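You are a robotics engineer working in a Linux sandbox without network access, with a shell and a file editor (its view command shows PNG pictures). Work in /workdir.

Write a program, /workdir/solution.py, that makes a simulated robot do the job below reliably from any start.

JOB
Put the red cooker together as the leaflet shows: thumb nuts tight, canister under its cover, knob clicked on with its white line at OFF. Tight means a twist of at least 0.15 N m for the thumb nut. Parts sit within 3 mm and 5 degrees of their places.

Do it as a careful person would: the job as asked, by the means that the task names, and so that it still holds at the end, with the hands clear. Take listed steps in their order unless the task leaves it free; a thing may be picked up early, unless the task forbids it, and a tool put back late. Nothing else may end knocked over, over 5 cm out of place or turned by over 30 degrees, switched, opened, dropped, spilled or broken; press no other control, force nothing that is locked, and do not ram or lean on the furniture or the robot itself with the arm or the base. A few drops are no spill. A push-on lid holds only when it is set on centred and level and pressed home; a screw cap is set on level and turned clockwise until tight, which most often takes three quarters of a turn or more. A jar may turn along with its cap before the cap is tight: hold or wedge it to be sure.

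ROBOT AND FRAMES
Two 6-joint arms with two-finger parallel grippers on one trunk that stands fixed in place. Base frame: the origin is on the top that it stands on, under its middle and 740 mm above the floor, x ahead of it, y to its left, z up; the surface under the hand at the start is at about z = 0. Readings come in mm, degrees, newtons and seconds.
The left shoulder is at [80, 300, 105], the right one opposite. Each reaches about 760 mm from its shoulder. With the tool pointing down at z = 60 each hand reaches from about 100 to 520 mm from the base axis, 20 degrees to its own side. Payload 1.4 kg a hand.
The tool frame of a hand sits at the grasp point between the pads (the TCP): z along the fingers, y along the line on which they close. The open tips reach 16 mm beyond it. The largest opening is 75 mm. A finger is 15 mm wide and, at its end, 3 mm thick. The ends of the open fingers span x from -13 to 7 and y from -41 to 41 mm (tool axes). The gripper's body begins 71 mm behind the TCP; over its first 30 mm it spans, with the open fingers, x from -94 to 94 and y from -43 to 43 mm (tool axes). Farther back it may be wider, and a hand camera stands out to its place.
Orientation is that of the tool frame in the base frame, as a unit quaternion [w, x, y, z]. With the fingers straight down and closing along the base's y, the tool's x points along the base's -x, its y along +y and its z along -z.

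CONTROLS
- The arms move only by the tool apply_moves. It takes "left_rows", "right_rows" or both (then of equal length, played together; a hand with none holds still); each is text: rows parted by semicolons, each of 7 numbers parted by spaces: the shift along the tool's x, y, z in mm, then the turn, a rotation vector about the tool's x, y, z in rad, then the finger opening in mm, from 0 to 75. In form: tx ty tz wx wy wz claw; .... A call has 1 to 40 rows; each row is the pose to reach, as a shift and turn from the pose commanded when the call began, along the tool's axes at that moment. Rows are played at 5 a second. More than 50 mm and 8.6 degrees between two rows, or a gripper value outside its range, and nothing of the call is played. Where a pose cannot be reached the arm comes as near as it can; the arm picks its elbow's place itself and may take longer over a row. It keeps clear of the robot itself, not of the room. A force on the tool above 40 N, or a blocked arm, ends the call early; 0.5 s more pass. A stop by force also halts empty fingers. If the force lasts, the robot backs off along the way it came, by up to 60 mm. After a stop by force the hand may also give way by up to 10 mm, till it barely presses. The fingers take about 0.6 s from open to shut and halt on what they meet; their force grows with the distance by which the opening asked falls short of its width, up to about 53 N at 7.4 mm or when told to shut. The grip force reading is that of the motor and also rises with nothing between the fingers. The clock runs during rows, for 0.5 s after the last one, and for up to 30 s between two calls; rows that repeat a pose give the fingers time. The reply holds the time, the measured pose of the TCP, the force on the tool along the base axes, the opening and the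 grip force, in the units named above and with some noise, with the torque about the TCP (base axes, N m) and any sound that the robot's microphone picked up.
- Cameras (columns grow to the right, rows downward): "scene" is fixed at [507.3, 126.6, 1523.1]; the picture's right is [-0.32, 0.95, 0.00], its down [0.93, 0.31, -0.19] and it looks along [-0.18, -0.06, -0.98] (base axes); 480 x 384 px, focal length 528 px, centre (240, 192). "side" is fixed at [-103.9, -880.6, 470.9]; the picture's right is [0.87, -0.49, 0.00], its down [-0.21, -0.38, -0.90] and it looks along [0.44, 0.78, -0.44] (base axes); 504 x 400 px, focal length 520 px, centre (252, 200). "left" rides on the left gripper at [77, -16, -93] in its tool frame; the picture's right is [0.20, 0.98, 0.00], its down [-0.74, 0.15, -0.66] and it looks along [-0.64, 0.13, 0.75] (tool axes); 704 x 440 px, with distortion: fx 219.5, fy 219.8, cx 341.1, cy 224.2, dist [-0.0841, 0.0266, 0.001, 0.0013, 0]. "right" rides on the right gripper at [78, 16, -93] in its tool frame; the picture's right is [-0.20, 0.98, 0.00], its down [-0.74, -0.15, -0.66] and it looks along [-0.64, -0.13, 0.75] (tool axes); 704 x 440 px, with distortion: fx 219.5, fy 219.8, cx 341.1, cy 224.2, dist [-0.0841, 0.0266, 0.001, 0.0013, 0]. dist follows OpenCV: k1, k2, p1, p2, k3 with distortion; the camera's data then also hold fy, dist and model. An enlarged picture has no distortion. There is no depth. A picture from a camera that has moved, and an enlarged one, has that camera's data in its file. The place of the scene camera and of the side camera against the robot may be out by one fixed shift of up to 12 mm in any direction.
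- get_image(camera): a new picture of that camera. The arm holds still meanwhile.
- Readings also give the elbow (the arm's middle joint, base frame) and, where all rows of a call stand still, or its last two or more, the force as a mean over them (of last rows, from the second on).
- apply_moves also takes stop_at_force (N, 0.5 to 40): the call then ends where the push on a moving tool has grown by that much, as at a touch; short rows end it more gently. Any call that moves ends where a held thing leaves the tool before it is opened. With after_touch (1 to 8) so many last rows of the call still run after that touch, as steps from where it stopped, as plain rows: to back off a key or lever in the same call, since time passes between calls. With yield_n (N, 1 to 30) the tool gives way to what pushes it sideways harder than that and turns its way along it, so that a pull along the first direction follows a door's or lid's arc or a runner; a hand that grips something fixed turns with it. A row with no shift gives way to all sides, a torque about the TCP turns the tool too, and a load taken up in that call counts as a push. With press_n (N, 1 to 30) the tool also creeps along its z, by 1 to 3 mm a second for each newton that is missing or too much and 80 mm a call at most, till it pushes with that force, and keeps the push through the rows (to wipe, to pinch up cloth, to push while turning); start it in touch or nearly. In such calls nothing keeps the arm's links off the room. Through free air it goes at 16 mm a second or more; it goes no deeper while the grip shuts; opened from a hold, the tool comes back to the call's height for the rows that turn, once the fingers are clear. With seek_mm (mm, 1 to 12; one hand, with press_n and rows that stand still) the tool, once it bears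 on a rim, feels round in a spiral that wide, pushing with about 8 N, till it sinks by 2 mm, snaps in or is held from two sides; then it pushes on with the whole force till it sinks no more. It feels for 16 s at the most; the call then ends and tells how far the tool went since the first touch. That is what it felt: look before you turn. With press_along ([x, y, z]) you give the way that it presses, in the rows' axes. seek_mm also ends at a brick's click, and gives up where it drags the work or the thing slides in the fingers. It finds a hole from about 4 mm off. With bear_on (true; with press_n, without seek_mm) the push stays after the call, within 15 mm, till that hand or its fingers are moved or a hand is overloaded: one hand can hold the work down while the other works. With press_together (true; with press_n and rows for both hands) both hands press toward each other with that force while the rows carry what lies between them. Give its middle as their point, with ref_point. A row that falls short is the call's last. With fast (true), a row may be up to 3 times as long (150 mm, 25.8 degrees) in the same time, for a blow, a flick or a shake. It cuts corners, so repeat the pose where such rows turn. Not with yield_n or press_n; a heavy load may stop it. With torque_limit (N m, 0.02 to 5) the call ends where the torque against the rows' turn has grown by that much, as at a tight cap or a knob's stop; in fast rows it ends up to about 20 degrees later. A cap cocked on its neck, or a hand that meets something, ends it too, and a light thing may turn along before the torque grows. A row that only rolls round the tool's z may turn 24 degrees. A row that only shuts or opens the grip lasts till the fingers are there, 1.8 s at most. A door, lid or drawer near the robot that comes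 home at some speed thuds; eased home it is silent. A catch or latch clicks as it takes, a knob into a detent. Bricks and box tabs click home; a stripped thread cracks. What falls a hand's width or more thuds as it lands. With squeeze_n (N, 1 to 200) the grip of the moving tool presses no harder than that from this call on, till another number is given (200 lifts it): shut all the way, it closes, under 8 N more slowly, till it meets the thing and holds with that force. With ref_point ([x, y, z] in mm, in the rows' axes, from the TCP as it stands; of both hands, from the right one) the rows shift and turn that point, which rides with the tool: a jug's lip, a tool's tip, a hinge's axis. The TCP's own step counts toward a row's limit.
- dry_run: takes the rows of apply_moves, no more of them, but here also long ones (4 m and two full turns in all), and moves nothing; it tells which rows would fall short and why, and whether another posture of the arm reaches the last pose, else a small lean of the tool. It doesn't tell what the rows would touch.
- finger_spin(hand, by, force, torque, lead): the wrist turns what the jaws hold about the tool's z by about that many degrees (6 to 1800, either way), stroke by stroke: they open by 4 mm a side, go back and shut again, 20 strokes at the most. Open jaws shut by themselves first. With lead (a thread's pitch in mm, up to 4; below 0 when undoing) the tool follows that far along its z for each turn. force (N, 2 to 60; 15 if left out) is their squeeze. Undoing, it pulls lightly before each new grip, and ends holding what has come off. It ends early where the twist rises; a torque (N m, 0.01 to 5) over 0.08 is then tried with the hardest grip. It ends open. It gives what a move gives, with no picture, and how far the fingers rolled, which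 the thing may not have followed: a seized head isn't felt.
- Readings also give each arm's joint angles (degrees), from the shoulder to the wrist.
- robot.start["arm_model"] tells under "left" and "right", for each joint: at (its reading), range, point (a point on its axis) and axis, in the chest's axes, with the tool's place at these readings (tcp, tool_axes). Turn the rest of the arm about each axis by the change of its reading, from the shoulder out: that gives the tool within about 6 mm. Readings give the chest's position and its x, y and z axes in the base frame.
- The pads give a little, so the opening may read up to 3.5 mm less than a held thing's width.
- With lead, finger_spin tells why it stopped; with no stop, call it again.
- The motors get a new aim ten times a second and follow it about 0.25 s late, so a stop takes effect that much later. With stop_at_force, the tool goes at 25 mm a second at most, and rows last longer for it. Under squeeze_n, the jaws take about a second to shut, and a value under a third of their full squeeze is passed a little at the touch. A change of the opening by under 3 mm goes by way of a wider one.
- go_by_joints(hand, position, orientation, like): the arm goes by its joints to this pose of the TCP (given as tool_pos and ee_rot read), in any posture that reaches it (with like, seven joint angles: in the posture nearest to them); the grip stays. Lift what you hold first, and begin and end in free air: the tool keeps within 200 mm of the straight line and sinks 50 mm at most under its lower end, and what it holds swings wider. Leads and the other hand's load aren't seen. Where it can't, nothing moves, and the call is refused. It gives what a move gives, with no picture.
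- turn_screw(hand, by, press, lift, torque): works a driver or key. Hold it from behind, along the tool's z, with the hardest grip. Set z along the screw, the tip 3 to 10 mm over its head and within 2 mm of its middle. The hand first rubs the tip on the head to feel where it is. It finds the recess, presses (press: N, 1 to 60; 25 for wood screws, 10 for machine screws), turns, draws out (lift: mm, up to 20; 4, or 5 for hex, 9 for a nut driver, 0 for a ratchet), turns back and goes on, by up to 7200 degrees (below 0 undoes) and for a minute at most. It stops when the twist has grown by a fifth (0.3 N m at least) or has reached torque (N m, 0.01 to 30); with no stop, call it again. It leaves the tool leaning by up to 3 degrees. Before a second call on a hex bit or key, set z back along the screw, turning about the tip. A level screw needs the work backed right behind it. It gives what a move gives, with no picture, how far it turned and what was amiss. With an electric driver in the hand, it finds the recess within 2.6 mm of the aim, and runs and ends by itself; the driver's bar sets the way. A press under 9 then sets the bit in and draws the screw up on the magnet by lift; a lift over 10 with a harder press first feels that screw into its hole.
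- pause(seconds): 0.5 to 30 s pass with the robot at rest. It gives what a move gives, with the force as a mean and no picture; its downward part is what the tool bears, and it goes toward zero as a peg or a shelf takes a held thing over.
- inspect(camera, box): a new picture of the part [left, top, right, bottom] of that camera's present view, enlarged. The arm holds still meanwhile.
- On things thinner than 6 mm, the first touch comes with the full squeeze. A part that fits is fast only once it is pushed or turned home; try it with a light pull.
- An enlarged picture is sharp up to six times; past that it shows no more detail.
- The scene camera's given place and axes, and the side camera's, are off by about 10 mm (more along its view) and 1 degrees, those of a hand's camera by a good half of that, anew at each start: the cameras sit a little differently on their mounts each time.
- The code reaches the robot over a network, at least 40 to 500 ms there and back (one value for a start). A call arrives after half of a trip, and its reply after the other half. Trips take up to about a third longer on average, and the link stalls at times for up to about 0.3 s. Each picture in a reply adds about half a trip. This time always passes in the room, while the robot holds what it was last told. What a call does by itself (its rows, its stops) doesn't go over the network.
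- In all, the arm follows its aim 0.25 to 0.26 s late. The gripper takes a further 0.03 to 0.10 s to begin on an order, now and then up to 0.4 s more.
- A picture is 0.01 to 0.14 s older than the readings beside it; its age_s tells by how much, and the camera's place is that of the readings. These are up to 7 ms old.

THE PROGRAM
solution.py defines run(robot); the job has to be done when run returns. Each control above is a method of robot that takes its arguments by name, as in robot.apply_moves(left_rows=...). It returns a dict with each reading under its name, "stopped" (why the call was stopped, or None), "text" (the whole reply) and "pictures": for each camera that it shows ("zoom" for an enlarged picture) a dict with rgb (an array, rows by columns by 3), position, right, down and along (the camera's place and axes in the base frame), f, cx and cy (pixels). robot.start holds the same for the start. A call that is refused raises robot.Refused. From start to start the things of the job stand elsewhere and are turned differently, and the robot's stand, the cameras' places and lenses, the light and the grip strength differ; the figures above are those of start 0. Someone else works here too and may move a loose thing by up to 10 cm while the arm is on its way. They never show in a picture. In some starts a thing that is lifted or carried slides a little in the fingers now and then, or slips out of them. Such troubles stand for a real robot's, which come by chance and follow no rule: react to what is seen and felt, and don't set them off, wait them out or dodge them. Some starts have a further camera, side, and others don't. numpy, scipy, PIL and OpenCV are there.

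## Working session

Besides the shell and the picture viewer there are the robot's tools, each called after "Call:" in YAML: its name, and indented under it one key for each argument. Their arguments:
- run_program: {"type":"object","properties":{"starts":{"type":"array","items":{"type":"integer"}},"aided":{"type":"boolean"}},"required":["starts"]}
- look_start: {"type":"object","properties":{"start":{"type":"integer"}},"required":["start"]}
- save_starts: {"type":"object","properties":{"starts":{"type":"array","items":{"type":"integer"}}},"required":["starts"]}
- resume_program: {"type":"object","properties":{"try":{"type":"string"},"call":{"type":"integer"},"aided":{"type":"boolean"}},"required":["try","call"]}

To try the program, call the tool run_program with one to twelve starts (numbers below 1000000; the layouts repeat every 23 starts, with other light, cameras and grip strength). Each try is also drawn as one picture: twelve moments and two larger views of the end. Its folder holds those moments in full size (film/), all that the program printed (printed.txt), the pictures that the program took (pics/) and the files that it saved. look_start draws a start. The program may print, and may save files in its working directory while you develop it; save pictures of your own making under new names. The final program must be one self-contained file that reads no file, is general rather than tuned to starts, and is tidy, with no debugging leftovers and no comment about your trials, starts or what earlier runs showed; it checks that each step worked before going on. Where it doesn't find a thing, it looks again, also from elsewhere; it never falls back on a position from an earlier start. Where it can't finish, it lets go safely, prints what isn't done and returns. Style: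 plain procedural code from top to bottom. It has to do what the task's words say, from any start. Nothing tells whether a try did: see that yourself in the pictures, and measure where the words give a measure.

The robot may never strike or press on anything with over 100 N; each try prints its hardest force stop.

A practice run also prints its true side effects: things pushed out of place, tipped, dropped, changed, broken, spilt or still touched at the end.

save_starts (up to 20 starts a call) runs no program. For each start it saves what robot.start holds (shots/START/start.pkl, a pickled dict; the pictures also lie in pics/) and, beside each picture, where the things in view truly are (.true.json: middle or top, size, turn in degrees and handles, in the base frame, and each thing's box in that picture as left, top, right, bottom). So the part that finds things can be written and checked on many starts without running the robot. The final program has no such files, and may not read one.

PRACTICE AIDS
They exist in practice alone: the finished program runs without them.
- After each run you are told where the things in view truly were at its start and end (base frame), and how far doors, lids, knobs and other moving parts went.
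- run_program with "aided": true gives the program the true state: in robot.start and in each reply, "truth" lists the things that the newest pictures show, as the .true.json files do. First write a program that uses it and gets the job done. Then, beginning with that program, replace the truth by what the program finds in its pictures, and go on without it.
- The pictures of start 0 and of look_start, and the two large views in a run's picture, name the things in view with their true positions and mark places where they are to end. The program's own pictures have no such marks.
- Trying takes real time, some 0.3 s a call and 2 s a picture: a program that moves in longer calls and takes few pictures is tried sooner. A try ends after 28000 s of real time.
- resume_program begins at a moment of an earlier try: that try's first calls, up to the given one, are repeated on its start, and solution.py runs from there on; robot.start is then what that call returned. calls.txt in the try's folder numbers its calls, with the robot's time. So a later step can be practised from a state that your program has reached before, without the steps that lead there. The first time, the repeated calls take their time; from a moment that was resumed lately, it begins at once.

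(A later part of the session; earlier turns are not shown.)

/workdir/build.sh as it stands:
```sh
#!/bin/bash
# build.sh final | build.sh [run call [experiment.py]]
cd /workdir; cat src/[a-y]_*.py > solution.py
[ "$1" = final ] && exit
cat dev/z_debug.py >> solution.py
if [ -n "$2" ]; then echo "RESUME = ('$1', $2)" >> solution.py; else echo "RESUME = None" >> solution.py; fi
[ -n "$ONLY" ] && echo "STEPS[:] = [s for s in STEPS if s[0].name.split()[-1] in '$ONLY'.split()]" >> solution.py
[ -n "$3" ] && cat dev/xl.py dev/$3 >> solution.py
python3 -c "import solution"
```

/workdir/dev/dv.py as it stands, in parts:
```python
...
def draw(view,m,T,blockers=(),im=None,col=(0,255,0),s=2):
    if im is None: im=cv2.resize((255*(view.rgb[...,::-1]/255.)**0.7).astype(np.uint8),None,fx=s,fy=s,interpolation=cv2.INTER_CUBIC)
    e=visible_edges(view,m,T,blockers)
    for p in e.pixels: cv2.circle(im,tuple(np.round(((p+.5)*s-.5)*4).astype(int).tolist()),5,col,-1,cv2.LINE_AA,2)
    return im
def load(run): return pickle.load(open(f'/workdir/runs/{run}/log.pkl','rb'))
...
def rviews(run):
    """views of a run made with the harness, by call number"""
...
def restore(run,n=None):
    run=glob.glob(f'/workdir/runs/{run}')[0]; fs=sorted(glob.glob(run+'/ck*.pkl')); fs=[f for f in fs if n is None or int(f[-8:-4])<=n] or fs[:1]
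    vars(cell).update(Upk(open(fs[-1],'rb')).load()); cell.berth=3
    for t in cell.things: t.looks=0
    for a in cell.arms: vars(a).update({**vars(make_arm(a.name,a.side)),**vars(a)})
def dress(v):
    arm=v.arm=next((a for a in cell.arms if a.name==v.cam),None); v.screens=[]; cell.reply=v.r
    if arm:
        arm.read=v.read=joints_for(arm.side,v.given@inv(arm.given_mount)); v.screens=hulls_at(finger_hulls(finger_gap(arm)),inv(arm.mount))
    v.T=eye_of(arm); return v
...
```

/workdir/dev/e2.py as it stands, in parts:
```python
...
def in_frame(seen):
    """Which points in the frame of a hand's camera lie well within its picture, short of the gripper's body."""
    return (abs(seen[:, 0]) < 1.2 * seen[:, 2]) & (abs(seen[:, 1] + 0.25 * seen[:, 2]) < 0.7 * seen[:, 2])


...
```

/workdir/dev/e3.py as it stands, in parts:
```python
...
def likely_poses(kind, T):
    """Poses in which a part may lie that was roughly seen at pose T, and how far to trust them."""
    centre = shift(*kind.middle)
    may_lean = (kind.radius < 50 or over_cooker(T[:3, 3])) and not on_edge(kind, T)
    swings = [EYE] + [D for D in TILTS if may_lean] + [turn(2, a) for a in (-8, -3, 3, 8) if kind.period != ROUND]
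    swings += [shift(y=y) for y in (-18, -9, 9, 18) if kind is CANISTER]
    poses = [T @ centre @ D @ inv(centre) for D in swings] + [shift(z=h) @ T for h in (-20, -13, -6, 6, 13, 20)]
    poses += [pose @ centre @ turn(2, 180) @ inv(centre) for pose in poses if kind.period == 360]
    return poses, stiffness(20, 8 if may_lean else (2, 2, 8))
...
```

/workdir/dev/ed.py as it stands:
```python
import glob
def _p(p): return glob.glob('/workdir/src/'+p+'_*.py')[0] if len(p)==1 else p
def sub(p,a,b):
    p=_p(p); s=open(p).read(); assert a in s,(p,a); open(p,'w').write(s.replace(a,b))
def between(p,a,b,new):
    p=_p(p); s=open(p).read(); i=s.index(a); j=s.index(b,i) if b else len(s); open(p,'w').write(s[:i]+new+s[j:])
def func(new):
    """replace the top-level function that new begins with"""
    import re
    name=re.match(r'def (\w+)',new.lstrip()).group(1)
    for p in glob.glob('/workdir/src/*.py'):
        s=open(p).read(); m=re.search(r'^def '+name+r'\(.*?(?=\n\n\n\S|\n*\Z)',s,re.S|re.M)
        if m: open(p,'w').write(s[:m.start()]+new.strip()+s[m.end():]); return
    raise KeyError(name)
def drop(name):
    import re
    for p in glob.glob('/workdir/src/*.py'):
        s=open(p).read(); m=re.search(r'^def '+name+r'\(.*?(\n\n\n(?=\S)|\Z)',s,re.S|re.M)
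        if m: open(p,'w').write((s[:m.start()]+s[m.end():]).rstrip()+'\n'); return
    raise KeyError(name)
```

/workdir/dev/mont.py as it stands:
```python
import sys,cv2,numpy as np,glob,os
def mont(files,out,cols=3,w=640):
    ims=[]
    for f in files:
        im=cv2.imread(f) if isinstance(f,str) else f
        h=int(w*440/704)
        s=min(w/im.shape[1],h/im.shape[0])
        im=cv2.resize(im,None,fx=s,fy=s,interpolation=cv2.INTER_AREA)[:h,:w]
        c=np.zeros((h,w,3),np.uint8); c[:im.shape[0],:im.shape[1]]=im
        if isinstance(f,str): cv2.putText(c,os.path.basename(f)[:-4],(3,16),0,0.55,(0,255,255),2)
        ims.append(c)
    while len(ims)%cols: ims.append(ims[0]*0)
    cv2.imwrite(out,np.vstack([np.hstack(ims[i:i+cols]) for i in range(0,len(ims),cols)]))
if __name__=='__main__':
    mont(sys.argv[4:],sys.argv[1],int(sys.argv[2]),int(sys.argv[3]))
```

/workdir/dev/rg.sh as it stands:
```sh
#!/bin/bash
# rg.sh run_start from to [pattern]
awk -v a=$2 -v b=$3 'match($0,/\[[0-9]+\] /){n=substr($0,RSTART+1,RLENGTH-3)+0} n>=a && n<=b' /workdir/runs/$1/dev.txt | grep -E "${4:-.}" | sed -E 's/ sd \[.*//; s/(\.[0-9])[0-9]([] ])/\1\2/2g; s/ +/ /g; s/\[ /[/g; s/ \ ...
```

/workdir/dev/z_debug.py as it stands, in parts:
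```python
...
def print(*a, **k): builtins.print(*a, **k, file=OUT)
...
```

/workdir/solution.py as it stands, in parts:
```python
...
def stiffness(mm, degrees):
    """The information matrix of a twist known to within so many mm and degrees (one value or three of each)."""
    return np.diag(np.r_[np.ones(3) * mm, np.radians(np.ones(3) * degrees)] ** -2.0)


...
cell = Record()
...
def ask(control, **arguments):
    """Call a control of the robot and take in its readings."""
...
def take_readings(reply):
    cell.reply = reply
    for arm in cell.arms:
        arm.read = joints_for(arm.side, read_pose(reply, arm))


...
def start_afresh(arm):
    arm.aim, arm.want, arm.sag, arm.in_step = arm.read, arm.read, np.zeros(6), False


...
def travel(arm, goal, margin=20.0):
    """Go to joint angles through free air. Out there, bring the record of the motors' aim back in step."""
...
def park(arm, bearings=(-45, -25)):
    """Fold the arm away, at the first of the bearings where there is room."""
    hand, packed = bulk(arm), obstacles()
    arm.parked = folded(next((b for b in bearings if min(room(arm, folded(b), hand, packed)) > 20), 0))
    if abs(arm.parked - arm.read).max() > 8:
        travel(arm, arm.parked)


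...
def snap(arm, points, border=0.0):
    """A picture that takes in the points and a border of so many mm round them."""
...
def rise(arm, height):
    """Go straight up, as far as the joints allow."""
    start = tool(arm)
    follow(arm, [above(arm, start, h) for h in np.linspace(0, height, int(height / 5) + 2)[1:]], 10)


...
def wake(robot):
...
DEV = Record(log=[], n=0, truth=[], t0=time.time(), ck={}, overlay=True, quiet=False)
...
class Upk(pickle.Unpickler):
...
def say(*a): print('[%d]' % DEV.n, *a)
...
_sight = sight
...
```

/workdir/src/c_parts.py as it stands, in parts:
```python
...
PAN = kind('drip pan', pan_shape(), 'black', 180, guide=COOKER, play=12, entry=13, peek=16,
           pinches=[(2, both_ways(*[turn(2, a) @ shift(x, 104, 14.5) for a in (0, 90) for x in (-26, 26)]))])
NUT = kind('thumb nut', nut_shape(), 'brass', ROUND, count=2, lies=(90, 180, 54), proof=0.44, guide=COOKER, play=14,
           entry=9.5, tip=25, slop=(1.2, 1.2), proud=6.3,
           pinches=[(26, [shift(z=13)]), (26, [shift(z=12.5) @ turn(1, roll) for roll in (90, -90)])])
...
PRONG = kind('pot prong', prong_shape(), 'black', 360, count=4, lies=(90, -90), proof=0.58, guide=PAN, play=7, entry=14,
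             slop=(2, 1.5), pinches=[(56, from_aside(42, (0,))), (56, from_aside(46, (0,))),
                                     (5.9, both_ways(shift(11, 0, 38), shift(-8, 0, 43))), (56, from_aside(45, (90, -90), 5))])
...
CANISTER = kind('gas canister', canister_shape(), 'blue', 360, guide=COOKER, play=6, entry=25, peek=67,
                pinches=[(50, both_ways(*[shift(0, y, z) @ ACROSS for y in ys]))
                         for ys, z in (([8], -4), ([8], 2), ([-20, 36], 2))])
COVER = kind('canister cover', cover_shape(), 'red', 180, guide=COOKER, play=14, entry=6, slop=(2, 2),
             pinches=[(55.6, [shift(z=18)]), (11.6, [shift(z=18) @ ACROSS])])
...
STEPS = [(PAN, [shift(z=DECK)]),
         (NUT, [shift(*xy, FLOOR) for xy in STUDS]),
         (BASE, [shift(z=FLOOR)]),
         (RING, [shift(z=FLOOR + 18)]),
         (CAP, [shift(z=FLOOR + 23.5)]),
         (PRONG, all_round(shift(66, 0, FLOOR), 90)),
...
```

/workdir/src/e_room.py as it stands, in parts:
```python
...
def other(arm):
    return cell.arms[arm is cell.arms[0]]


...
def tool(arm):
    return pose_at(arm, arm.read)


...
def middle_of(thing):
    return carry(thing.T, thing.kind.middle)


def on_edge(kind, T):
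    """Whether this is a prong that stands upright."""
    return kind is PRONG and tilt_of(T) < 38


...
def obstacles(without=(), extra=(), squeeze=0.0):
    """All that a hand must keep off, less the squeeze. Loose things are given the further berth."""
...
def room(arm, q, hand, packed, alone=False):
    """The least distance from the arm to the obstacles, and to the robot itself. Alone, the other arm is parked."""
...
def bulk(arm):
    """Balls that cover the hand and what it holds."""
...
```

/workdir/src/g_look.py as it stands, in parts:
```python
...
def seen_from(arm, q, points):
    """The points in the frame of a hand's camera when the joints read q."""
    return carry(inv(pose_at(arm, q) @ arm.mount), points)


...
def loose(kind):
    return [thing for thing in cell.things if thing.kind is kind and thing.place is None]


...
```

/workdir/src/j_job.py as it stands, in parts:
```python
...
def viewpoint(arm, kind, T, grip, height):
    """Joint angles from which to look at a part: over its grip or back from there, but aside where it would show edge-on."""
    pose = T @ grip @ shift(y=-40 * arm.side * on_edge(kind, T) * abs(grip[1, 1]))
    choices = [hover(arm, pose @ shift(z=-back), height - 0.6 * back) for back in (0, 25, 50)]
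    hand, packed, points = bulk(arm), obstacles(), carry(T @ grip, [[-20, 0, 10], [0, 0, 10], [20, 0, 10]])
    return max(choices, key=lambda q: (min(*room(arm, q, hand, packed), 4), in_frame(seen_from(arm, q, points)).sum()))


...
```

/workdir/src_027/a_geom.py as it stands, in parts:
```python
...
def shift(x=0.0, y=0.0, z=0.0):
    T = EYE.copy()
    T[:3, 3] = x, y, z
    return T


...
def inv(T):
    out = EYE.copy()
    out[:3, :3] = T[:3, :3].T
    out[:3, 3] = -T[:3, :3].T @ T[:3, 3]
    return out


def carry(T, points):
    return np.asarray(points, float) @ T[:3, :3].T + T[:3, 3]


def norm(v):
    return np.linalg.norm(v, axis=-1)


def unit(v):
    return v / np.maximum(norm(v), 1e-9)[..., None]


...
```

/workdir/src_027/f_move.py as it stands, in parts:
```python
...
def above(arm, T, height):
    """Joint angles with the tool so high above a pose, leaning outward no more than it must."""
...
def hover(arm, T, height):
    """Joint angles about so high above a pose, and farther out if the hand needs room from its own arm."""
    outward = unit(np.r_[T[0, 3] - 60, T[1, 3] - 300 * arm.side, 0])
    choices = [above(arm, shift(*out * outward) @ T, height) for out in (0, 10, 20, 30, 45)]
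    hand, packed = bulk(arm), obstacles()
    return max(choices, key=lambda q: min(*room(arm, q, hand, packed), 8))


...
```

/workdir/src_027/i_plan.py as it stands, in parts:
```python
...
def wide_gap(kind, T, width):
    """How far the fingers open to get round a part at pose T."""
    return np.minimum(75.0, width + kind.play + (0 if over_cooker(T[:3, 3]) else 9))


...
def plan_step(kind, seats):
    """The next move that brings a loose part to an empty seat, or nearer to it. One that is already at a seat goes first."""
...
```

```bash
cd /workdir/dev; cat > e4.py <<'EOF'
from ed import *
sub('j', """    swings += [shift(y=y) for y in (-18, -9, 9, 18) if kind is CANISTER]
""", """    swings += [shift(x, y) for x in (-20, 0, 20) for y in (-20, -9, 9, 20) if kind.radius > 50]
""")
EOF
python3 e4.py
(timeout 570 python3 p20.py pan,canister '027_start5*' '027_start7*' > ../tmp/o1.txt 2>&1 &); timeout 570 python3 p20.py cover '027_start87' 2>&1
cat > p21.py <<'EOF'
from dv import *
for run,n,kind in (('027_start55',238,NUT),('027_start55',258,NUT),('027_start55',226,NUT),('027_start53',90,PAN),('027_start53',776,COVER),('027_start53',610,PRONG),('027_start53',730,CANISTER)):
    restore(run,n); L=pickle.load(open(f'/workdir/runs/{run}/log.pkl','rb'))
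    if not loose(kind): print('none',kind.name); continue
    p=plan_step(kind,dict((k.name,s) for k,s in STEPS)[kind.name]); arm=p.arm; other(arm).read=other(arm).parked; T=p.start; grip=p.grip
    arm.gap=wide_gap(kind,T,p.width)
    pose = T @ grip @ shift(y=-40 * arm.side * on_edge(kind, T) * abs(grip[1, 1]))
    print(run,n,kind.name,p.cost,T[:3,3],grip[:3,3])
    for back in 0,25,50:
        q=hover(arm,pose@shift(z=-back),55-0.6*back); s=seen_from(arm,q,carry(T @ grip, [[-20, 0, 10], [0, 0, 10], [20, 0, 10]]))
        print(back,np.round(room(arm,q,bulk(arm),obstacles())),in_frame(s),(s[:,1]/s[:,2]),norm(s[1]).round())
EOF
python3 p21.py; cat ../tmp/o1.txt | cut -c1-190
```

```text
87 778 cover t0 old ['0.42'] [ -1.   4. -16.] [0. 0. 0.] new ['0.83/1'] [0. 0. 0.] near new-old [-15.6  10.3  23.7]
87 780 cover t17 old ['0.45'] [-4.  5. -8.] [0. 0. 0.] new ['0.40/15'] [0. 0. 0.] near new-old [-13.2  -1.7   1.7]
87 790 cover t15 old ['0.36'] [-15.  12.   8.] [0. 0. 0.] new ['0.37/12'] [0. 0. 0.] near new-old [-4.5 -2.2  0.2]
87 793 cover t12 old ['0.92'] [ 4.  1. 15.] [0. 0. 0.] new ['0.92/1'] [0. 0. 0.] near new-old [-0. -0.  0.]
87 795 cover t1 old ['0.51'] [ 16. -15.  24.] [0. 0. 0.] new ['0.51/5'] [0. 0. 0.] near new-old [-3.8  0.8 -0.5]
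87 797 cover t5 old ['0.63'] [-14.  22. -34.] [0. 0. 0.] new ['0.81/1'] [0. 0. 0.] near new-old [-4.4  0.1 -0. ]
87 799 cover t1 old ['0.92'] [ 3. -8. 13.] [0. 0. 0.] new ['0.92/1'] [0. 0. 0.] near new-old [ 0. -0. -0.]
87 801 cover t1 old ['0.92', '0.92'] [ 0. -1.  0.] [-1.9 -0.  -1. ] new ['0.92/1', '0.92/1'] [-1.9 -0.  -1. ] near new-old [ 0.  0. -0.]
027_start55 238 thumb nut 7.519768495984184 [ 687.47 -371.77    3.09] [-7.42  0.   21.56]
0 [  6. 201.] [ True  True  True] [-0.4  -0.57 -0.78] 137.0
25 [  3. 205.] [ True  True  True] [-0.43 -0.6  -0.82] 135.0
50 [  4. 209.] [ True  True  True] [-0.31 -0.43 -0.56] 180.0
027_start55 258 thumb nut 10.440592817581093 [ 687.45 -371.78    3.09] [-7.42  0.   21.56]
0 [  6. 201.] [ True  True  True] [-0.4  -0.57 -0.78] 137.0
25 [  4. 205.] [ True  True  True] [-0.43 -0.6  -0.82] 135.0
50 [  4. 209.] [ True  True  True] [-0.31 -0.43 -0.56] 180.0
027_start55 226 thumb nut 6.708570322707192 [ 687.49 -371.8     3.08] [-7.42  0.   21.56]
0 [ 24. 201.] [ True  True  True] [-0.37 -0.52 -0.7 ] 147.0
25 [ 26. 206.] [ True  True  True] [-0.34 -0.47 -0.62] 163.0
50 [ 28. 209.] [ True  True  True] [-0.31 -0.43 -0.56] 180.0
027_start53 90 drip pan 1.0397046599906483 [444.63 627.58   9.64] [-104.    -27.82   23.98]
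0 [ 38. 181.] [ True  True  True] [-0.2  -0.29 -0.41] 181.0
25 [ 48. 179.] [ True  True  True] [-0.22 -0.31 -0.42] 191.0
50 [ 57. 177.] [ True  True  True] [-0.24 -0.33 -0.44] 200.0
027_start53 776 canister cover 4.574049748684954 [ 464.15 -103.22   14.12] [-0.   -6.27 27.45]
0 [ 37. 200.] [ True  True  True] [-0.31 -0.44 -0.59] 161.0
25 [ 43. 196.] [ True  True  True] [-0.29 -0.4  -0.54] 177.0
50 [ 48. 198.] [ True  True  True] [-0.28 -0.38 -0.5 ] 192.0
027_start53 610 pot prong 3.5365631334822125 [251.85  10.52  16.94] [11.17 -0.   47.4 ]
0 [ 31. 174.] [ True  True  True] [-0.12 -0.21 -0.31] 191.0
25 [ 40. 176.] [ True  True  True] [-0.16 -0.24 -0.34] 198.0
50 [ 50. 178.] [ True  True  True] [-0.19 -0.27 -0.37] 206.0
027_start53 730 gas canister 2.6089420787768303 [422.82  -1.96  34.81] [-0.    4.58 11.76]
0 [ 30. 164.] [ True  True  True] [-0.24 -0.34 -0.47] 176.0
25 [ 31. 161.] [ True  True  True] [-0.24 -0.35 -0.46] 187.0
50 [ 31. 173.] [ True  True  True] [-0.26 -0.36 -0.47] 197.0
53 117 pan t0 old ['0.71', '0.74'] [-8.  3.  0.] [-0.2  0.8  0.7] new ['0.01/1', '0.74/1'] [-0.2  0.8  0.7] near new-old [-0. -0.  0.]
53 741 canister t0 old ['0.64', '0.62'] [-1.  0.  6.] [0.5 0.1 0.5] new ['0.64/0', '0.62/0'] [0.5 0.1 0.5] near new-old [ 0.  0. -0.]
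55 92 pan t0 old ['0.66', '0.65'] [-7.  0.  1.] [0.3 1.9 0.9] new ['0.01/1', '0.64/1'] [0.3 1.9 0.9] near new-old [ 0.  0. -0.]
72 80 pan t0 old ['0.71', '0.74'] [-9. -3. -5.] [ 0.2  0.7 -0.4] new ['0.01/1', '0.74/1'] [ 0.2  0.7 -0.4] near new-old [-0.  0. -0.]
72 627 canister t0 old ['0.64', '0.65'] [-3. -3. -3.] [-0.7 -0.1 -0.6] new ['0.64/0', '0.65/0'] [-0.7 -0.1 -0.6] near new-old [-0. -0.  0.]
73 93 pan t0 old ['0.68', '0.64'] [-5. -1.  5.] [ 0.3 -0.5 -0.5] new ['0.02/0', '0.64/1'] [ 0.3 -0.5 -0.5] near new-old [-0. -0.  0.]
```

```bash
cd /workdir/dev; W=170 ./rg.sh 027_start55 236 242; cat > p22.py <<'EOF'
from dv import *
L,V=rviews('027_start55')
for n in 228,240,250,260,270,280:
    restore('027_start55',n); v=dress(V[n]); th=loose(NUT)[0]; s=carry(inv(v.T),middle_of(th)); print(n,v.read,s[:2]/s[2],norm(s),tool(v.arm)[:3,3],middle_of(th))
restore('027_start55',238); p=plan_step(NUT,STEPS[1][1]); arm=p.arm;  arm.gap=wide_gap(NUT,p.start,p.width); print(other(arm).read, viewpoint(arm,NUT,p.start,p.grip,55), hover(arm,p.start@p.grip,55))
p.thing.T=p.start
for out in 0,10,20,30,45:
    T=p.start@p.grip; outward = unit(np.r_[T[0, 3] - 60, T[1, 3] - 300 * arm.side, 0]); q=above(arm,shift(*out*outward)@T,55); print(out,q,np.round(room(arm,q,bulk(arm),obstacles())))
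EOF
python3 p22.py
```

```text
[237] identify 0.84 d [-2.9 0.0 -0.9] a [-0.3 0.0 -0.6]
[237] identify 0.54 d [-2.6 -0.0 0.6] a [-11.2 14.6 -105.9]
[237] identify 0.50 d [0.2 -0.9 -0.1] a [-0.5 -0.0 44.9]
[237] identify 0.55 d [-0.2 -1.0 -0.6] a [-3.2 1.0 -104.8]
[237] SEARCH None nut 5 | missing []
[238] SEARCH None | missing []
[238] PLAN thumb nut right cost 7.5 from [687.47 -371.7 3.0] tilt 0 to [400. -588.2 4.] seated False lean 45 w 26 t=1211 cpu=132
[240] look_at 0.04 d [-8.0 -7.3 -13.3] a [-8.3 -10.4 -0.2]
[240] look_at 0.03 d [-0.2 -1.1 -1.2] a [-0.0 -0.0 -0.]
[240] SETBACK the thumb nut is not where it was
Setback: the thumb nut is not where it was.
[242] gap 56.8 -> 56.9 0.2
228 [-8.07 62.61 29.11 47.32 83.5  -1.31] [-0.05 -0.56] 152.02177501771044 [ 678.95 -371.3    81.46] [ 687.49 -371.8    12.08]
240 [-5.5  64.95 26.12 47.46 95.41 11.2 ] [-0.08 -0.55] 144.17001722989627 [ 685.25 -368.35   76.09] [ 687.47 -371.77   12.09]
250 [-10.55  64.52  27.09  49.3   71.35 -13.59] [-0.06 -0.49] 149.57715039251164 [ 676.14 -372.32   73.36] [ 687.47 -371.81   12.08]
260 [-5.42 65.68 26.13 46.83 95.3  11.05] [-0.08 -0.5 ] 139.63601384664764 [ 687.14 -367.43   69.53] [ 687.45 -371.78   12.09]
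270 [-10.57  63.31  28.96  47.85  71.58 -13.47] [-0.05 -0.53] 150.34701280564786 [ 677.01 -373.21   77.27] [ 687.5  -371.81   12.07]
280 [-8.13 61.1  31.49 45.81 84.03 -0.7 ] [-0.07 -0.79] 163.28969992684014 [ 678.5  -372.93   85.34] [ 682.19 -371.37  -10.09]
[-24.11 -55.39 138.34  24.35  90.03   0.39] [-5.53 65.59 24.84 46.74 96.13 11.68] [-5.53 65.59 24.84 46.74 96.13 11.68]
0 [-5.52 63.7  27.41 48.05 96.11 11.72] [  5. 200.]
10 [-5.53 65.59 24.84 46.74 96.13 11.68] [  6. 201.]
20 [-5.54 68.22 20.81 46.13 96.15 11.64] [  5. 202.]
30 [-5.54 63.12 33.43 34.61 96.21 11.58] [  2. 209.]
45 [-5.56 70.92 19.32 38.9  96.21 11.53] [ -9. 206.]
```

```bash
cd /workdir/dev; cat > p23.py <<'EOF'
from dv import *
L,V=rviews('027_start55')
ims=[]
for n in 228,240,250,260,270,280:
    restore('027_start55',n); v=dress(V[n]); th=loose(NUT)[0]
    ims.append(cv2.resize(draw(v,NUT.shape,inv(v.T)@th.T,s=1),(480,300)))
    print(n,[e[2] for e in L if e[0]==n and e[1]=='inspect'],v.f,v.centre,[(t['centre']) for t in v.r.get('truth',[]) if t['name']=='thumb nut'])
cv2.imwrite('../tmp/a.png',np.vstack([np.hstack(ims[:3]),np.hstack(ims[3:])]))
EOF
python3 p23.py; W=150 ./rg.sh 027_start55 226 236 | grep -v identify
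```

```text
228 [{'camera': 'right', 'box': [237, 46, 427, 165]}] 745.1 [386.3 643. ] [[427.0, -91.0, 72.0], [691.0, -371.0, 9.0]]
240 [{'camera': 'right', 'box': [228, 51, 426, 174]}] 723.4 [403.  607.1] [[427.0, -91.0, 72.0], [691.0, -371.0, 9.0]]
250 [{'camera': 'right', 'box': [237, 60, 425, 178]}] 759.2 [390.3 601.2] [[427.0, -91.0, 72.0], [691.0, -371.0, 9.0]]
260 [{'camera': 'right', 'box': [224, 54, 425, 180]}] 708.6 [410.7 584.2] [[427.0, -91.0, 72.0], [691.0, -371.0, 9.0]]
270 [{'camera': 'right', 'box': [238, 53, 426, 171]}] 755.9 [386.4 625.2] [[427.0, -91.0, 72.0], [691.0, -371.0, 9.0]]
280 [{'camera': 'right', 'box': [236, 33, 430, 153]}] 731.5 [382.  680.2] [[427.0, -91.0, 72.0], [691.0, -371.0, 9.0]]
[226] sits 0.72 d [-0.8 0.9 -0.0] a [0.0 0.0 -0.]
[226] sits 0.72 d [-0.9 1.0 -0.1] a [0.2 0.0 -0.1]
[226] off_seat [1.24 -0.0 0.0] [0.0 1.2 -0.0 0.0 0.0 -0.] [([427.0, -91.0, 72.0], -174.0, 0)]
[226] TRUE [([364.0, -78.0, 42.0], -88.0, 0, {}), ([427.0, -91.0, 72.0], -174.0, 0, {}), ([691.0, -371.0, 9.0], 84.0, 0, {})]
[226] PLAN thumb nut right cost 6.7 from [687.49 -371.8 3.0] tilt 0 to [400. -588.2 4.] seated False lean 45 w 26 t=1179 cpu=123
[228] look_at 0.70 d [8.7 -0.1 -4.2] a [0.0 0.3 -0.]
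[228] look_at 0.70 d [0.0 0.0 -0.0] a [0.0 0.2 -0.0]
[230] look_at 0.19 d [3.2 0.1 1.3] a [-0.5 -3.4 0.0]
[230] look_at 0.17 d [-4.0 0.0 1.0] a [0.0 -0.2 -0.0]
[230] SETBACK the thumb nut is not where it was
Setback: the thumb nut is not where it was.
[232] gap 56.8 -> 56.9 0.1
[235] follow_cooker 0.59 d [-2.3 -0.5 -0.9] a [-0.4 0.1 0.3]
[235] follow_cooker 0.59 d [-2.3 -0.5 -0.9] a [-0.4 0.1 20.3]
```

View /workdir/tmp/a.png

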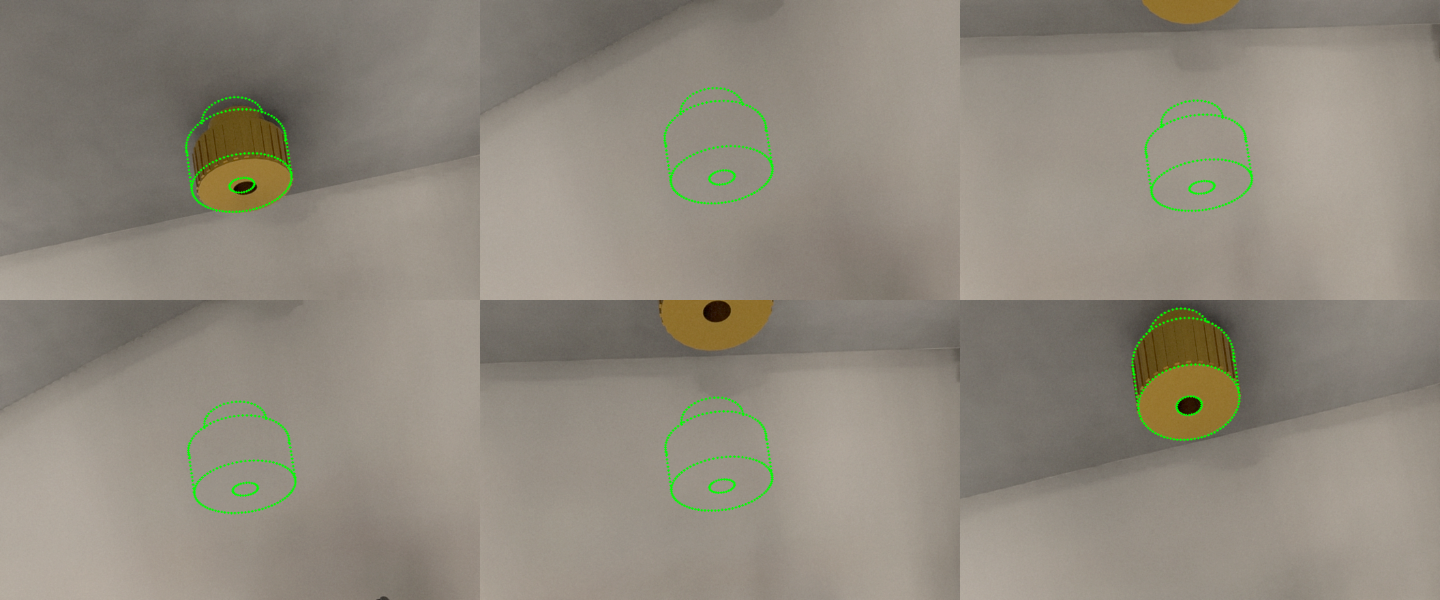

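```bash
cd /workdir/dev; cat > p24.py <<'EOF'
from dv import *
L=load('027_start55')
for e in L:
    if e[0] in (227,228,229,239,240,241,249,250,251,269,270,271,279,280,281) and e[1]!='fit':
        r=e[3]
        if 'right_force' in r: print(e[0],e[1],r['time_s'],r['right_tool_pos'],r['right_force'],r['right_moment'],r['right_joint angles'],r['stopped'],len(e[2].get('right_rows','').split(';')),e[4][1][0].round(1))
        else: print(e[0],e[1],{k:v for k,v in r['pictures']['zoom'].items() if k in('position','along','age_s')})
EOF
python3 p24.py
```

```text
227 apply_moves 579.4 [680.5, -370.1, 68.7] [-1.2, -0.2, 1.5] [-0.07, 0.08, 0.04] [-8.1, 62.5, 0.0, 29.4, 47.4, 83.6, -1.4] None 25 [ 22.9  33.6  63.9  80.8  63.1 -74. ]
228 inspect {'position': array([ 562. , -349.4,   89.8]), 'along': array([ 0.97, -0.17, -0.15]), 'age_s': 0.025}
229 apply_moves 581.9 [689.3, -370.4, 26.1] [-6.2, 0.5, 0.6] [-0.06, 0.09, 0.01] [-8.0, 64.8, 0.0, 34.7, 39.9, 83.5, -1.3] None 7 [-8.1 62.4 30.1 46.3 83.3 -1. ]
239 apply_moves 605.6 [687.6, -367.5, 60.4] [8.9, -1.1, 0.1] [0.04, 0.09, 0.09] [-5.5, 65.3, 0.0, 26.0, 47.7, 95.5, 11.1] None 22 [-45.  -55.5 139.   24.3  89.6  -0.1]
240 inspect {'position': array([ 578.4, -317.4,   82.8]), 'along': array([ 0.9 , -0.41, -0.14]), 'age_s': 0.022}
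241 pause 607.7 [690.9, -368.4, 65.3] [10.0, -0.1, 0.3] [0.01, 0.09, 0.01] [-5.5, 65.1, 0.0, 25.8, 47.0, 95.5, 11.1] None 1 [-5.5 65.1 25.8 46.  95.8 11.5]
249 apply_moves 628.6 [677.7, -370.9, 61.0] [10.7, -1.0, 0.1] [-0.01, 0.1, -0.06] [-10.5, 64.5, 0.0, 27.4, 49.0, 71.4, -13.6] None 21 [-45.  -55.5 139.   24.3  89.6  -0.1]
250 inspect {'position': array([ 556.5, -381. ,   80.6]), 'along': array([ 0.99,  0.08, -0.14]), 'age_s': 0.044}
251 pause 630.8 [679.1, -371.3, 64.6] [9.1, -1.7, 1.2] [-0.01, 0.11, -0.08] [-10.5, 64.1, 0.0, 27.7, 48.5, 71.4, -13.7] None 1 [-10.6  64.   27.4  47.9  70.8 -14.1]
269 apply_moves 672.8 [677.1, -371.7, 65.3] [10.0, -2.6, 1.6] [0.01, 0.12, -0.06] [-10.5, 63.3, 0.0, 29.0, 48.1, 71.7, -13.5] None 21 [-45.  -55.5 139.   24.3  89.6  -0.1]
270 inspect {'position': array([ 557.2, -381.3,   82.8]), 'along': array([ 0.99,  0.08, -0.12]), 'age_s': 0.026}
271 pause 674.9 [679.0, -372.0, 65.3] [9.9, -1.5, -0.2] [0.02, 0.08, -0.05] [-10.5, 63.2, 0.0, 29.4, 47.3, 71.7, -13.5] None 1 [-10.5  63.8  27.9  47.6  71.  -13.9]
279 apply_moves 695.5 [681.6, -371.9, 74.9] [1.6, 0.0, 3.0] [-0.03, 0.1, -0.04] [-8.1, 61.2, 0.0, 31.0, 46.0, 84.1, -0.8] None 21 [-45.  -55.5 139.   24.3  89.6  -0.1]
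280 inspect {'position': array([ 561.8, -349.2,   92.3]), 'along': array([ 0.97, -0.18, -0.14]), 'age_s': 0.039}
281 pause 702.5 [679.7, -371.8, 69.3] [-0.2, 0.0, 1.8] [-0.02, 0.09, 0.01] [-8.1, 61.2, 0.0, 31.9, 45.8, 84.1, -0.7] None 1 [-8.  62.3 30.3 46.1 83.7 -0.5]
```

```bash
cd /workdir; ls runs/027_start55/film runs/027_start55/pics | head -40; sed -n 236,243p runs/027_start55/calls.txt | cut -c1-200
```

```text
runs/027_start55/film:
00_0s.png
01_27s.png
02_52s.png
03_96s.png
04_124s.png
05_193s.png
06_246s.png
07_310s.png
08_407s.png
09_485s.png
10_612s.png
11_759s.png

runs/027_start55/pics:
000_left.json
000_left.png
000_right.json
000_right.png
000_scene.json
000_scene.png
000_side.json
000_side.png
006_zoom.json
006_zoom.png
007_zoom.json
007_zoom.png
011_zoom.json
011_zoom.png
014_zoom.json
014_zoom.png
016_zoom.json
016_zoom.png
020_zoom.json
020_zoom.png
024_zoom.json
024_zoom.png
028_zoom.json
028_zoom.png
031_zoom.json
236 594.7 s inspect
237 595.3 s inspect
238 596.4 s inspect
239 605.6 s apply_moves
240 605.6 s inspect
241 607.7 s pause
242 609.3 s apply_moves
243 612.0 s apply_moves
```

View /workdir/runs/027_start55/film.png

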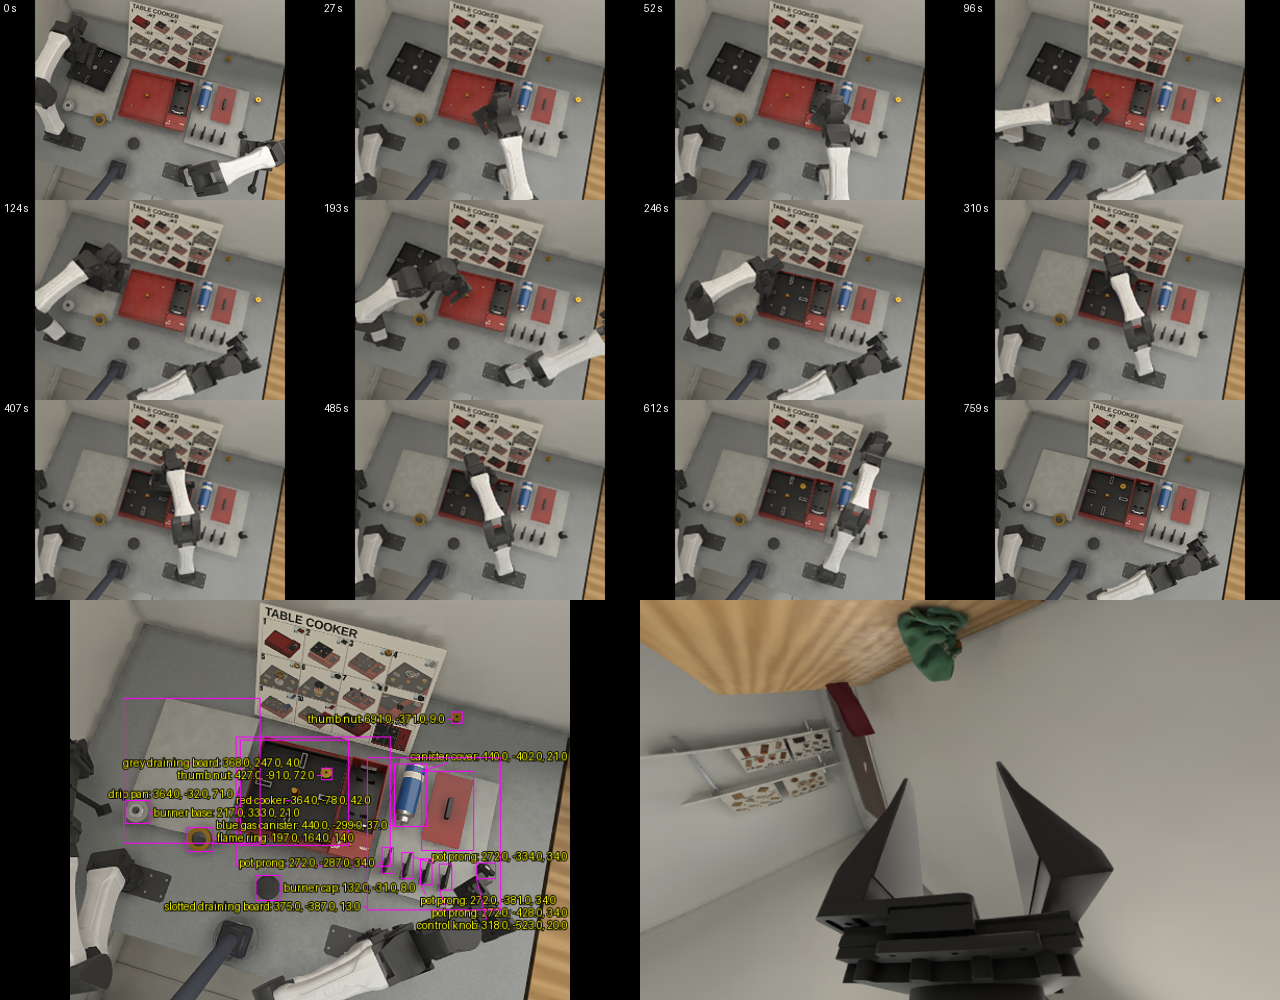

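```bash
cd /workdir/dev; cat > p24.py <<'EOF'
from dv import *
run=sys.argv[1]; L,V=rviews(run)
for n in map(int,sys.argv[2:]):
    restore(run,n-1); v=dress(V[n]); a=v.arm; r=v.r
    f=[e[3] for e in L if e[0]==n and e[1]=='fit'][0]; T=v.T@f['seen']
    prev=[e for e in L if e[0]==n-1 and e[1]!='fit'][0]
    print(n,a.name,v.read.round(1),'from',prev[4][a.side<0][0].round(0),r[a.name+'_force'],'%.2f'%f['score'],T[:3,3].round(0),T[:2,2].round(2),'dist %.0f'%norm(f['seen'][:3,3]))
print(a.offsets,a.drift)
EOF
python3 p24.py 027_start55 128 130 132 134 136 138 228 280; python3 p24.py 027_start87 134 136 149 151 280 282 307 309 778 793 799 801
```

```text
128 right [-30.   54.4  35.   71.2  88.5   4.2] from [-45. -55. 138.  25.  90.   0.] [-0.9, 1.0, 1.1] 0.75 [ 506. -557.   -9.] [ 0.03 -0.01] dist 184
130 right [-30.   57.7  31.6  74.6  88.6   4.4] from [-30.  56.  34.  72.  89.   5.] [-5.0, 2.2, -0.1] 0.73 [ 517. -564.    5.] [-0.    0.01] dist 175
132 right [-29.8  50.8  43.1  64.5  88.9   4.5] from [-30.  59.  30.  76.  89.   5.] [-2.7, 1.5, 0.2] 0.74 [ 529. -572.   22.] [-0.05  0.04] dist 172
134 right [-29.8  51.7  38.5  65.1  89.1   4.4] from [-30.  52.  42.  65.  89.   5.] [-5.0, 1.8, -1.6] 0.74 [ 516. -564.    4.] [-0.01  0.01] dist 177
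136 right [-30.   50.2  44.8  63.3  89.    4.5] from [-30.  52.  37.  65.  89.   4.] [-3.2, 1.7, -2.4] 0.73 [ 515. -565.    5.] [-0.01  0.01] dist 171
134 left [58.3 57.1 31.7 54.1 88.2  2.6] from [  3. -19. 122.  71.  93.  96.] [-5.7, 9.5, -2.7] 0.75 [ 386. -203.   16.] [-0.01  0.03] dist 160
136 left [58.4 61.5 20.9 58.6 88.2  2.6] from [58. 57. 32. 54. 88.  2.] [-3.1, 4.8, -0.6] 0.25 [ 397. -219.   24.] [-0.04  0.02] dist 170
149 left [ 56.9  58.4  28.6  56.2  80.  -11.7] from [-45. -55. 138.  25.  90.   0.] [-5.5, 8.5, -2.4] 0.74 [ 386. -205.   17.] [-0.01  0.03] dist 161
151 left [ 54.7  55.6  34.7  52.2  69.4 -25.4] from [ 57.  60.  26.  58.  79. -12.] [7.3, -9.9, 1.9] 0.75 [ 387. -204.   18.] [-0.01  0.03] dist 156
280 right [11.  48.5 44.  67.8 87.4 -3.8] from [-45. -55. 138.  25.  90.   0.] [-11.0, -1.8, -3.1] 0.75 [ 553. -209.   -7.] [0.01 0.02] dist 193
282 right [10.6 58.5 27.2 79.9 87.7 -4.5] from [11. 49. 43. 69. 87. -4.] [-2.4, 0.5, 1.6] 0.73 [ 550. -210.   -9.] [0.02 0.02] dist 189
307 left [ 76.6 -12.4 119.6  57.6  89.5   6. ] from [-45. -56. 138.  24.  90.   0.] [-0.2, -0.3, 2.5] 0.71 [135.  81.   2.] [-0.    0.03] dist 198
309 left [ 75.1 -11.2 122.2  53.3  91.   18.2] from [ 76. -13. 120.  57.  89.   5.] [-0.5, -0.3, 2.5] 0.71 [136.  82.   2.] [-0.    0.02] dist 180
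778 left [ 49.3  54.5  31.5  71.3  74.5 -39.7] from [27. 21. 84. 60. 92. 30.] [-5.2, 4.5, -1.9] 0.67 [ 402. -105.   -5.] [0.   0.29] dist 183
793 left [47.3 46.2 49.5 65.  85.3 46.8] from [-45. -55. 138.  25.  90.  -0.] [-7.3, 7.0, -2.9] 0.92 [385. -89.  12.] [-0.01  0.01] dist 172
799 left [ 51.6  54.8  31.8  79.1 100.   51.7] from [ 53.  50.  33.  73. 103.  52.] [6.2, -8.0, 1.9] 0.92 [387. -90.  14.] [-0.01  0.01] dist 168
801 left [51.7 52.2 34.  76.7 99.7 51.7] from [51. 55. 31. 80. 99. 51.] [6.7, -9.5, 1.9] 0.92 [387. -91.  15.] [-0.01  0.02] dist 176
[ 0.39 -0.4  -0.05  5.33  1.72 -2.83] [21.55 -2.03 -7.44]Traceback (most recent call last):
  File "/workdir/dev/p24.py", line 4, in <module>
    restore(run,n-1); v=dress(V[n]); a=v.arm; r=v.r
                              ~^^^
KeyError: 138
```

```bash
cd /workdir; ./build.sh; cat >> solution.py <<'EOF'
def _run(robot):
    wake(robot)
    vars(cell).update(Upk(open('/workdir/runs/027_start55/ck0089.pkl', 'rb')).load()); cell.robot = robot
    take_readings(robot.start)
    for a in cell.arms: start_afresh(a)
    arm = cell.arms[1]
    nuts = sorted(loose(NUT), key=lambda t: t.T[0, 3])
    DEV.quiet = True
    def looks(nut, n):
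        for k in range(n):
            v = snap(arm, carry(nut.T, NUT.corners), 60)
            f = _sight(v, NUT.shape, [shift(z=h) @ nut.T for h in (0, -10, 10, -20, 20, -30, -40)], 50, stiffness(30, 8))
            say(cell.reply['time_s'], '%.2f' % f.score, f.T[:3, 3], f.T[:2, 2], arm.read, cell.reply['right_force'])
            if k: ask('pause', seconds=0.5)
    for nut, qs in (nuts[0], [[-30, 56, 34, 72, 89, 5], [-30, 59, 30, 76, 89, 5], [-30, 52, 42, 65, 89, 5]]), (nuts[1], [[-5.5, 65.1, 25.8, 46, 95.8, 11.5]]):
        park(arm)
        for q in qs:
            say('go', q); travel(arm, np.array(q, float)); looks(nut, 4)
    rise(arm, 10); looks(nut, 2)
    park(arm)
EOF
```

```text
(no output)
```

Call:
run_program:
  starts: [55]
  aided: true

```text
start 55: the program ran to its end; ended at 47 s after 40 calls; force stops 0; side effects: none; picture: runs/028_start55/film.png
truly, at the start (base frame, mm): red cooker middle [364.0, -77.0, 42.0], turned -88.0 degrees; drip pan middle [450.0, 286.0, 19.0], turned -97.0 degrees; burner base middle [217.0, 333.0, 21.0], turned -174.0 degrees; flame ring middle [197.0, 164.0, 14.0], turned -1.0 degrees; burner cap middle [132.0, -31.0, 8.0], turned -17.0 degrees; pot prong middle [272.0, -287.0, 34.0], turned 180.0 degrees; pot prong middle [272.0, -334.0, 34.0], turned 180.0 degrees; pot prong middle [272.0, -381.0, 34.0], turned 180.0 degrees; pot prong middle [272.0, -428.0, 34.0], turned 180.0 degrees; blue gas canister middle [440.0, -299.0, 37.0], turned -90.0 degrees; canister cover middle [440.0, -402.0, 21.0], turned -90.0 degrees; thumb nut middle [513.0, -561.0, 9.0], turned 138.0 degrees; thumb nut middle [691.0, -371.0, 9.0], turned 84.0 degrees; control knob middle [318.0, -523.0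, 20.0], turned -109.0 degrees; grey draining board middle [368.0, 247.0, 4.0], turned -87.0 degrees; slotted draining board middle [375.0, -387.0, 13.0], turned -90.0 degrees
truly, at the end (base frame, mm): red cooker middle [364.0, -77.0, 42.0], turned -88.0 degrees; drip pan middle [450.0, 286.0, 19.0], turned -97.0 degrees; burner base middle [217.0, 333.0, 21.0], turned -174.0 degrees; flame ring middle [197.0, 164.0, 14.0], turned -1.0 degrees; burner cap middle [132.0, -31.0, 8.0], turned -17.0 degrees; pot prong middle [272.0, -287.0, 34.0], turned 180.0 degrees; pot prong middle [272.0, -334.0, 34.0], turned 180.0 degrees; pot prong middle [272.0, -381.0, 34.0], turned 180.0 degrees; pot prong middle [272.0, -428.0, 34.0], turned 180.0 degrees; blue gas canister middle [440.0, -299.0, 37.0], turned -90.0 degrees; canister cover middle [440.0, -402.0, 21.0], turned -90.0 degrees; thumb nut middle [513.0, -561.0, 9.0], turned 138.0 degrees; thumb nut middle [691.0, -371.0, 9.0], turned 84.0 degrees; control knob middle [318.0, -523.0, 20.0], turned -109.0 degrees; grey draining board middle [368.0, 247.0, 4.0], turned -87.0 degrees; slotted draining board middle [375.0, -387.0, 13.0], turned -90.0 degrees
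```

```bash
cd /workdir; cat runs/028_start55/dev.txt
```

```text
[2] go [-30, 56, 34, 72, 89, 5]
[4] 7.6 0.73 [ 505.44 -556.77   -8.9 ] [ 0.02 -0.01] [-30.33  55.08  34.7   71.27  88.63   4.48] [-0.8, -0.4, 1.4]
[5] 7.6 0.75 [ 514.4  -562.08    2.33] [-0.01  0.01] [-30.34  55.11  34.64  71.29  88.63   4.51] [-0.8, -0.4, 1.4]
[7] 9.8 0.74 [ 516.12 -563.31    4.82] [-0.02  0.01] [-30.34  55.16  34.82  71.38  88.64   4.52] [-1.0, -0.3, 1.7]
[9] 11.3 0.74 [ 516.17 -563.37    4.85] [-0.02  0.01] [-30.34  55.19  34.79  71.41  88.64   4.53] [-0.6, 0.7, 1.0]
[10] go [-30, 59, 30, 76, 89, 5]
[12] 13.8 0.75 [ 516.51 -563.35    4.79] [-0.02  0.01] [-30.21  58.24  30.81  75.17  88.79   4.62] [-1.7, 0.6, 0.1]
[13] 13.8 0.73 [ 517.   -563.72    5.5 ] [-0.02  0.01] [-30.21  58.27  30.86  75.21  88.79   4.63] [-1.7, 0.6, 0.1]
[15] 15.8 0.74 [ 517.24 -563.83    5.33] [-0.02  0.01] [-30.2   58.27  30.89  75.21  88.8    4.64] [0.2, -0.9, 1.0]
[17] 17.2 0.74 [ 517.15 -563.73    5.49] [-0.02  0.01] [-30.19  58.27  30.93  75.2   88.8    4.64] [-0.7, -1.3, 1.7]
[18] go [-30, 52, 42, 65, 89, 5]
[20] 19.8 0.74 [ 524.37 -567.61   16.36] [-0.05  0.03] [-30.15  51.82  42.43  65.68  88.79   4.66] [-7.0, 2.6, -2.5]
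[21] 19.8 0.75 [ 516.03 -563.02    4.96] [-0.02  0.01] [-30.16  51.97  41.74  65.68  88.79   4.61] [-7.0, 2.6, -2.5]
[23] 21.7 0.75 [ 515.74 -562.91    4.71] [-0.02  0.01] [-30.15  51.97  41.7   65.65  88.79   4.62] [-7.3, 3.8, -2.1]
[25] 23.2 0.74 [ 515.76 -562.96    4.66] [-0.02  0.01] [-30.14  51.99  41.66  65.65  88.8    4.62] [-5.6, 2.7, -2.0]
[27] go [-5.5, 65.1, 25.8, 46, 95.8, 11.5]
[29] 33.5 0.76 [ 662.99 -371.64  -46.44] [ 0.14 -0.02] [-5.56 65.73 25.79 47.09 95.38 11.05] [10.2, -0.6, -0.3]
[30] 33.5 0.73 [ 670.47 -372.43  -33.88] [ 0.11 -0.01] [-5.58 65.09 26.29 46.   95.42 11.06] [10.2, -0.6, -0.3]
[32] 35.4 0.69 [ 703.52 -376.71    8.52] [-0.01  0.01] [-5.65 65.7  25.37 46.55 95.41 11.08] [8.0, -0.6, -0.4]
[34] 37.1 0.68 [ 703.57 -376.57    8.46] [-0.01  0.01] [-5.65 65.7  25.36 46.55 95.41 11.08] [8.3, -0.7, -0.6]
[37] 40.1 0.67 [ 719.19 -377.14   40.55] [-0.09  0.01] [-5.61 60.74 34.11 40.06 95.38 11.02] [-11.7, 1.7, -1.9]
[38] 40.1 0.68 [ 709.2  -376.05   23.85] [-0.05  0.01] [-5.6  60.58 34.3  40.32 95.39 11.03] [-11.7, 1.7, -1.9]
[40] END t=74 cpu=8
```

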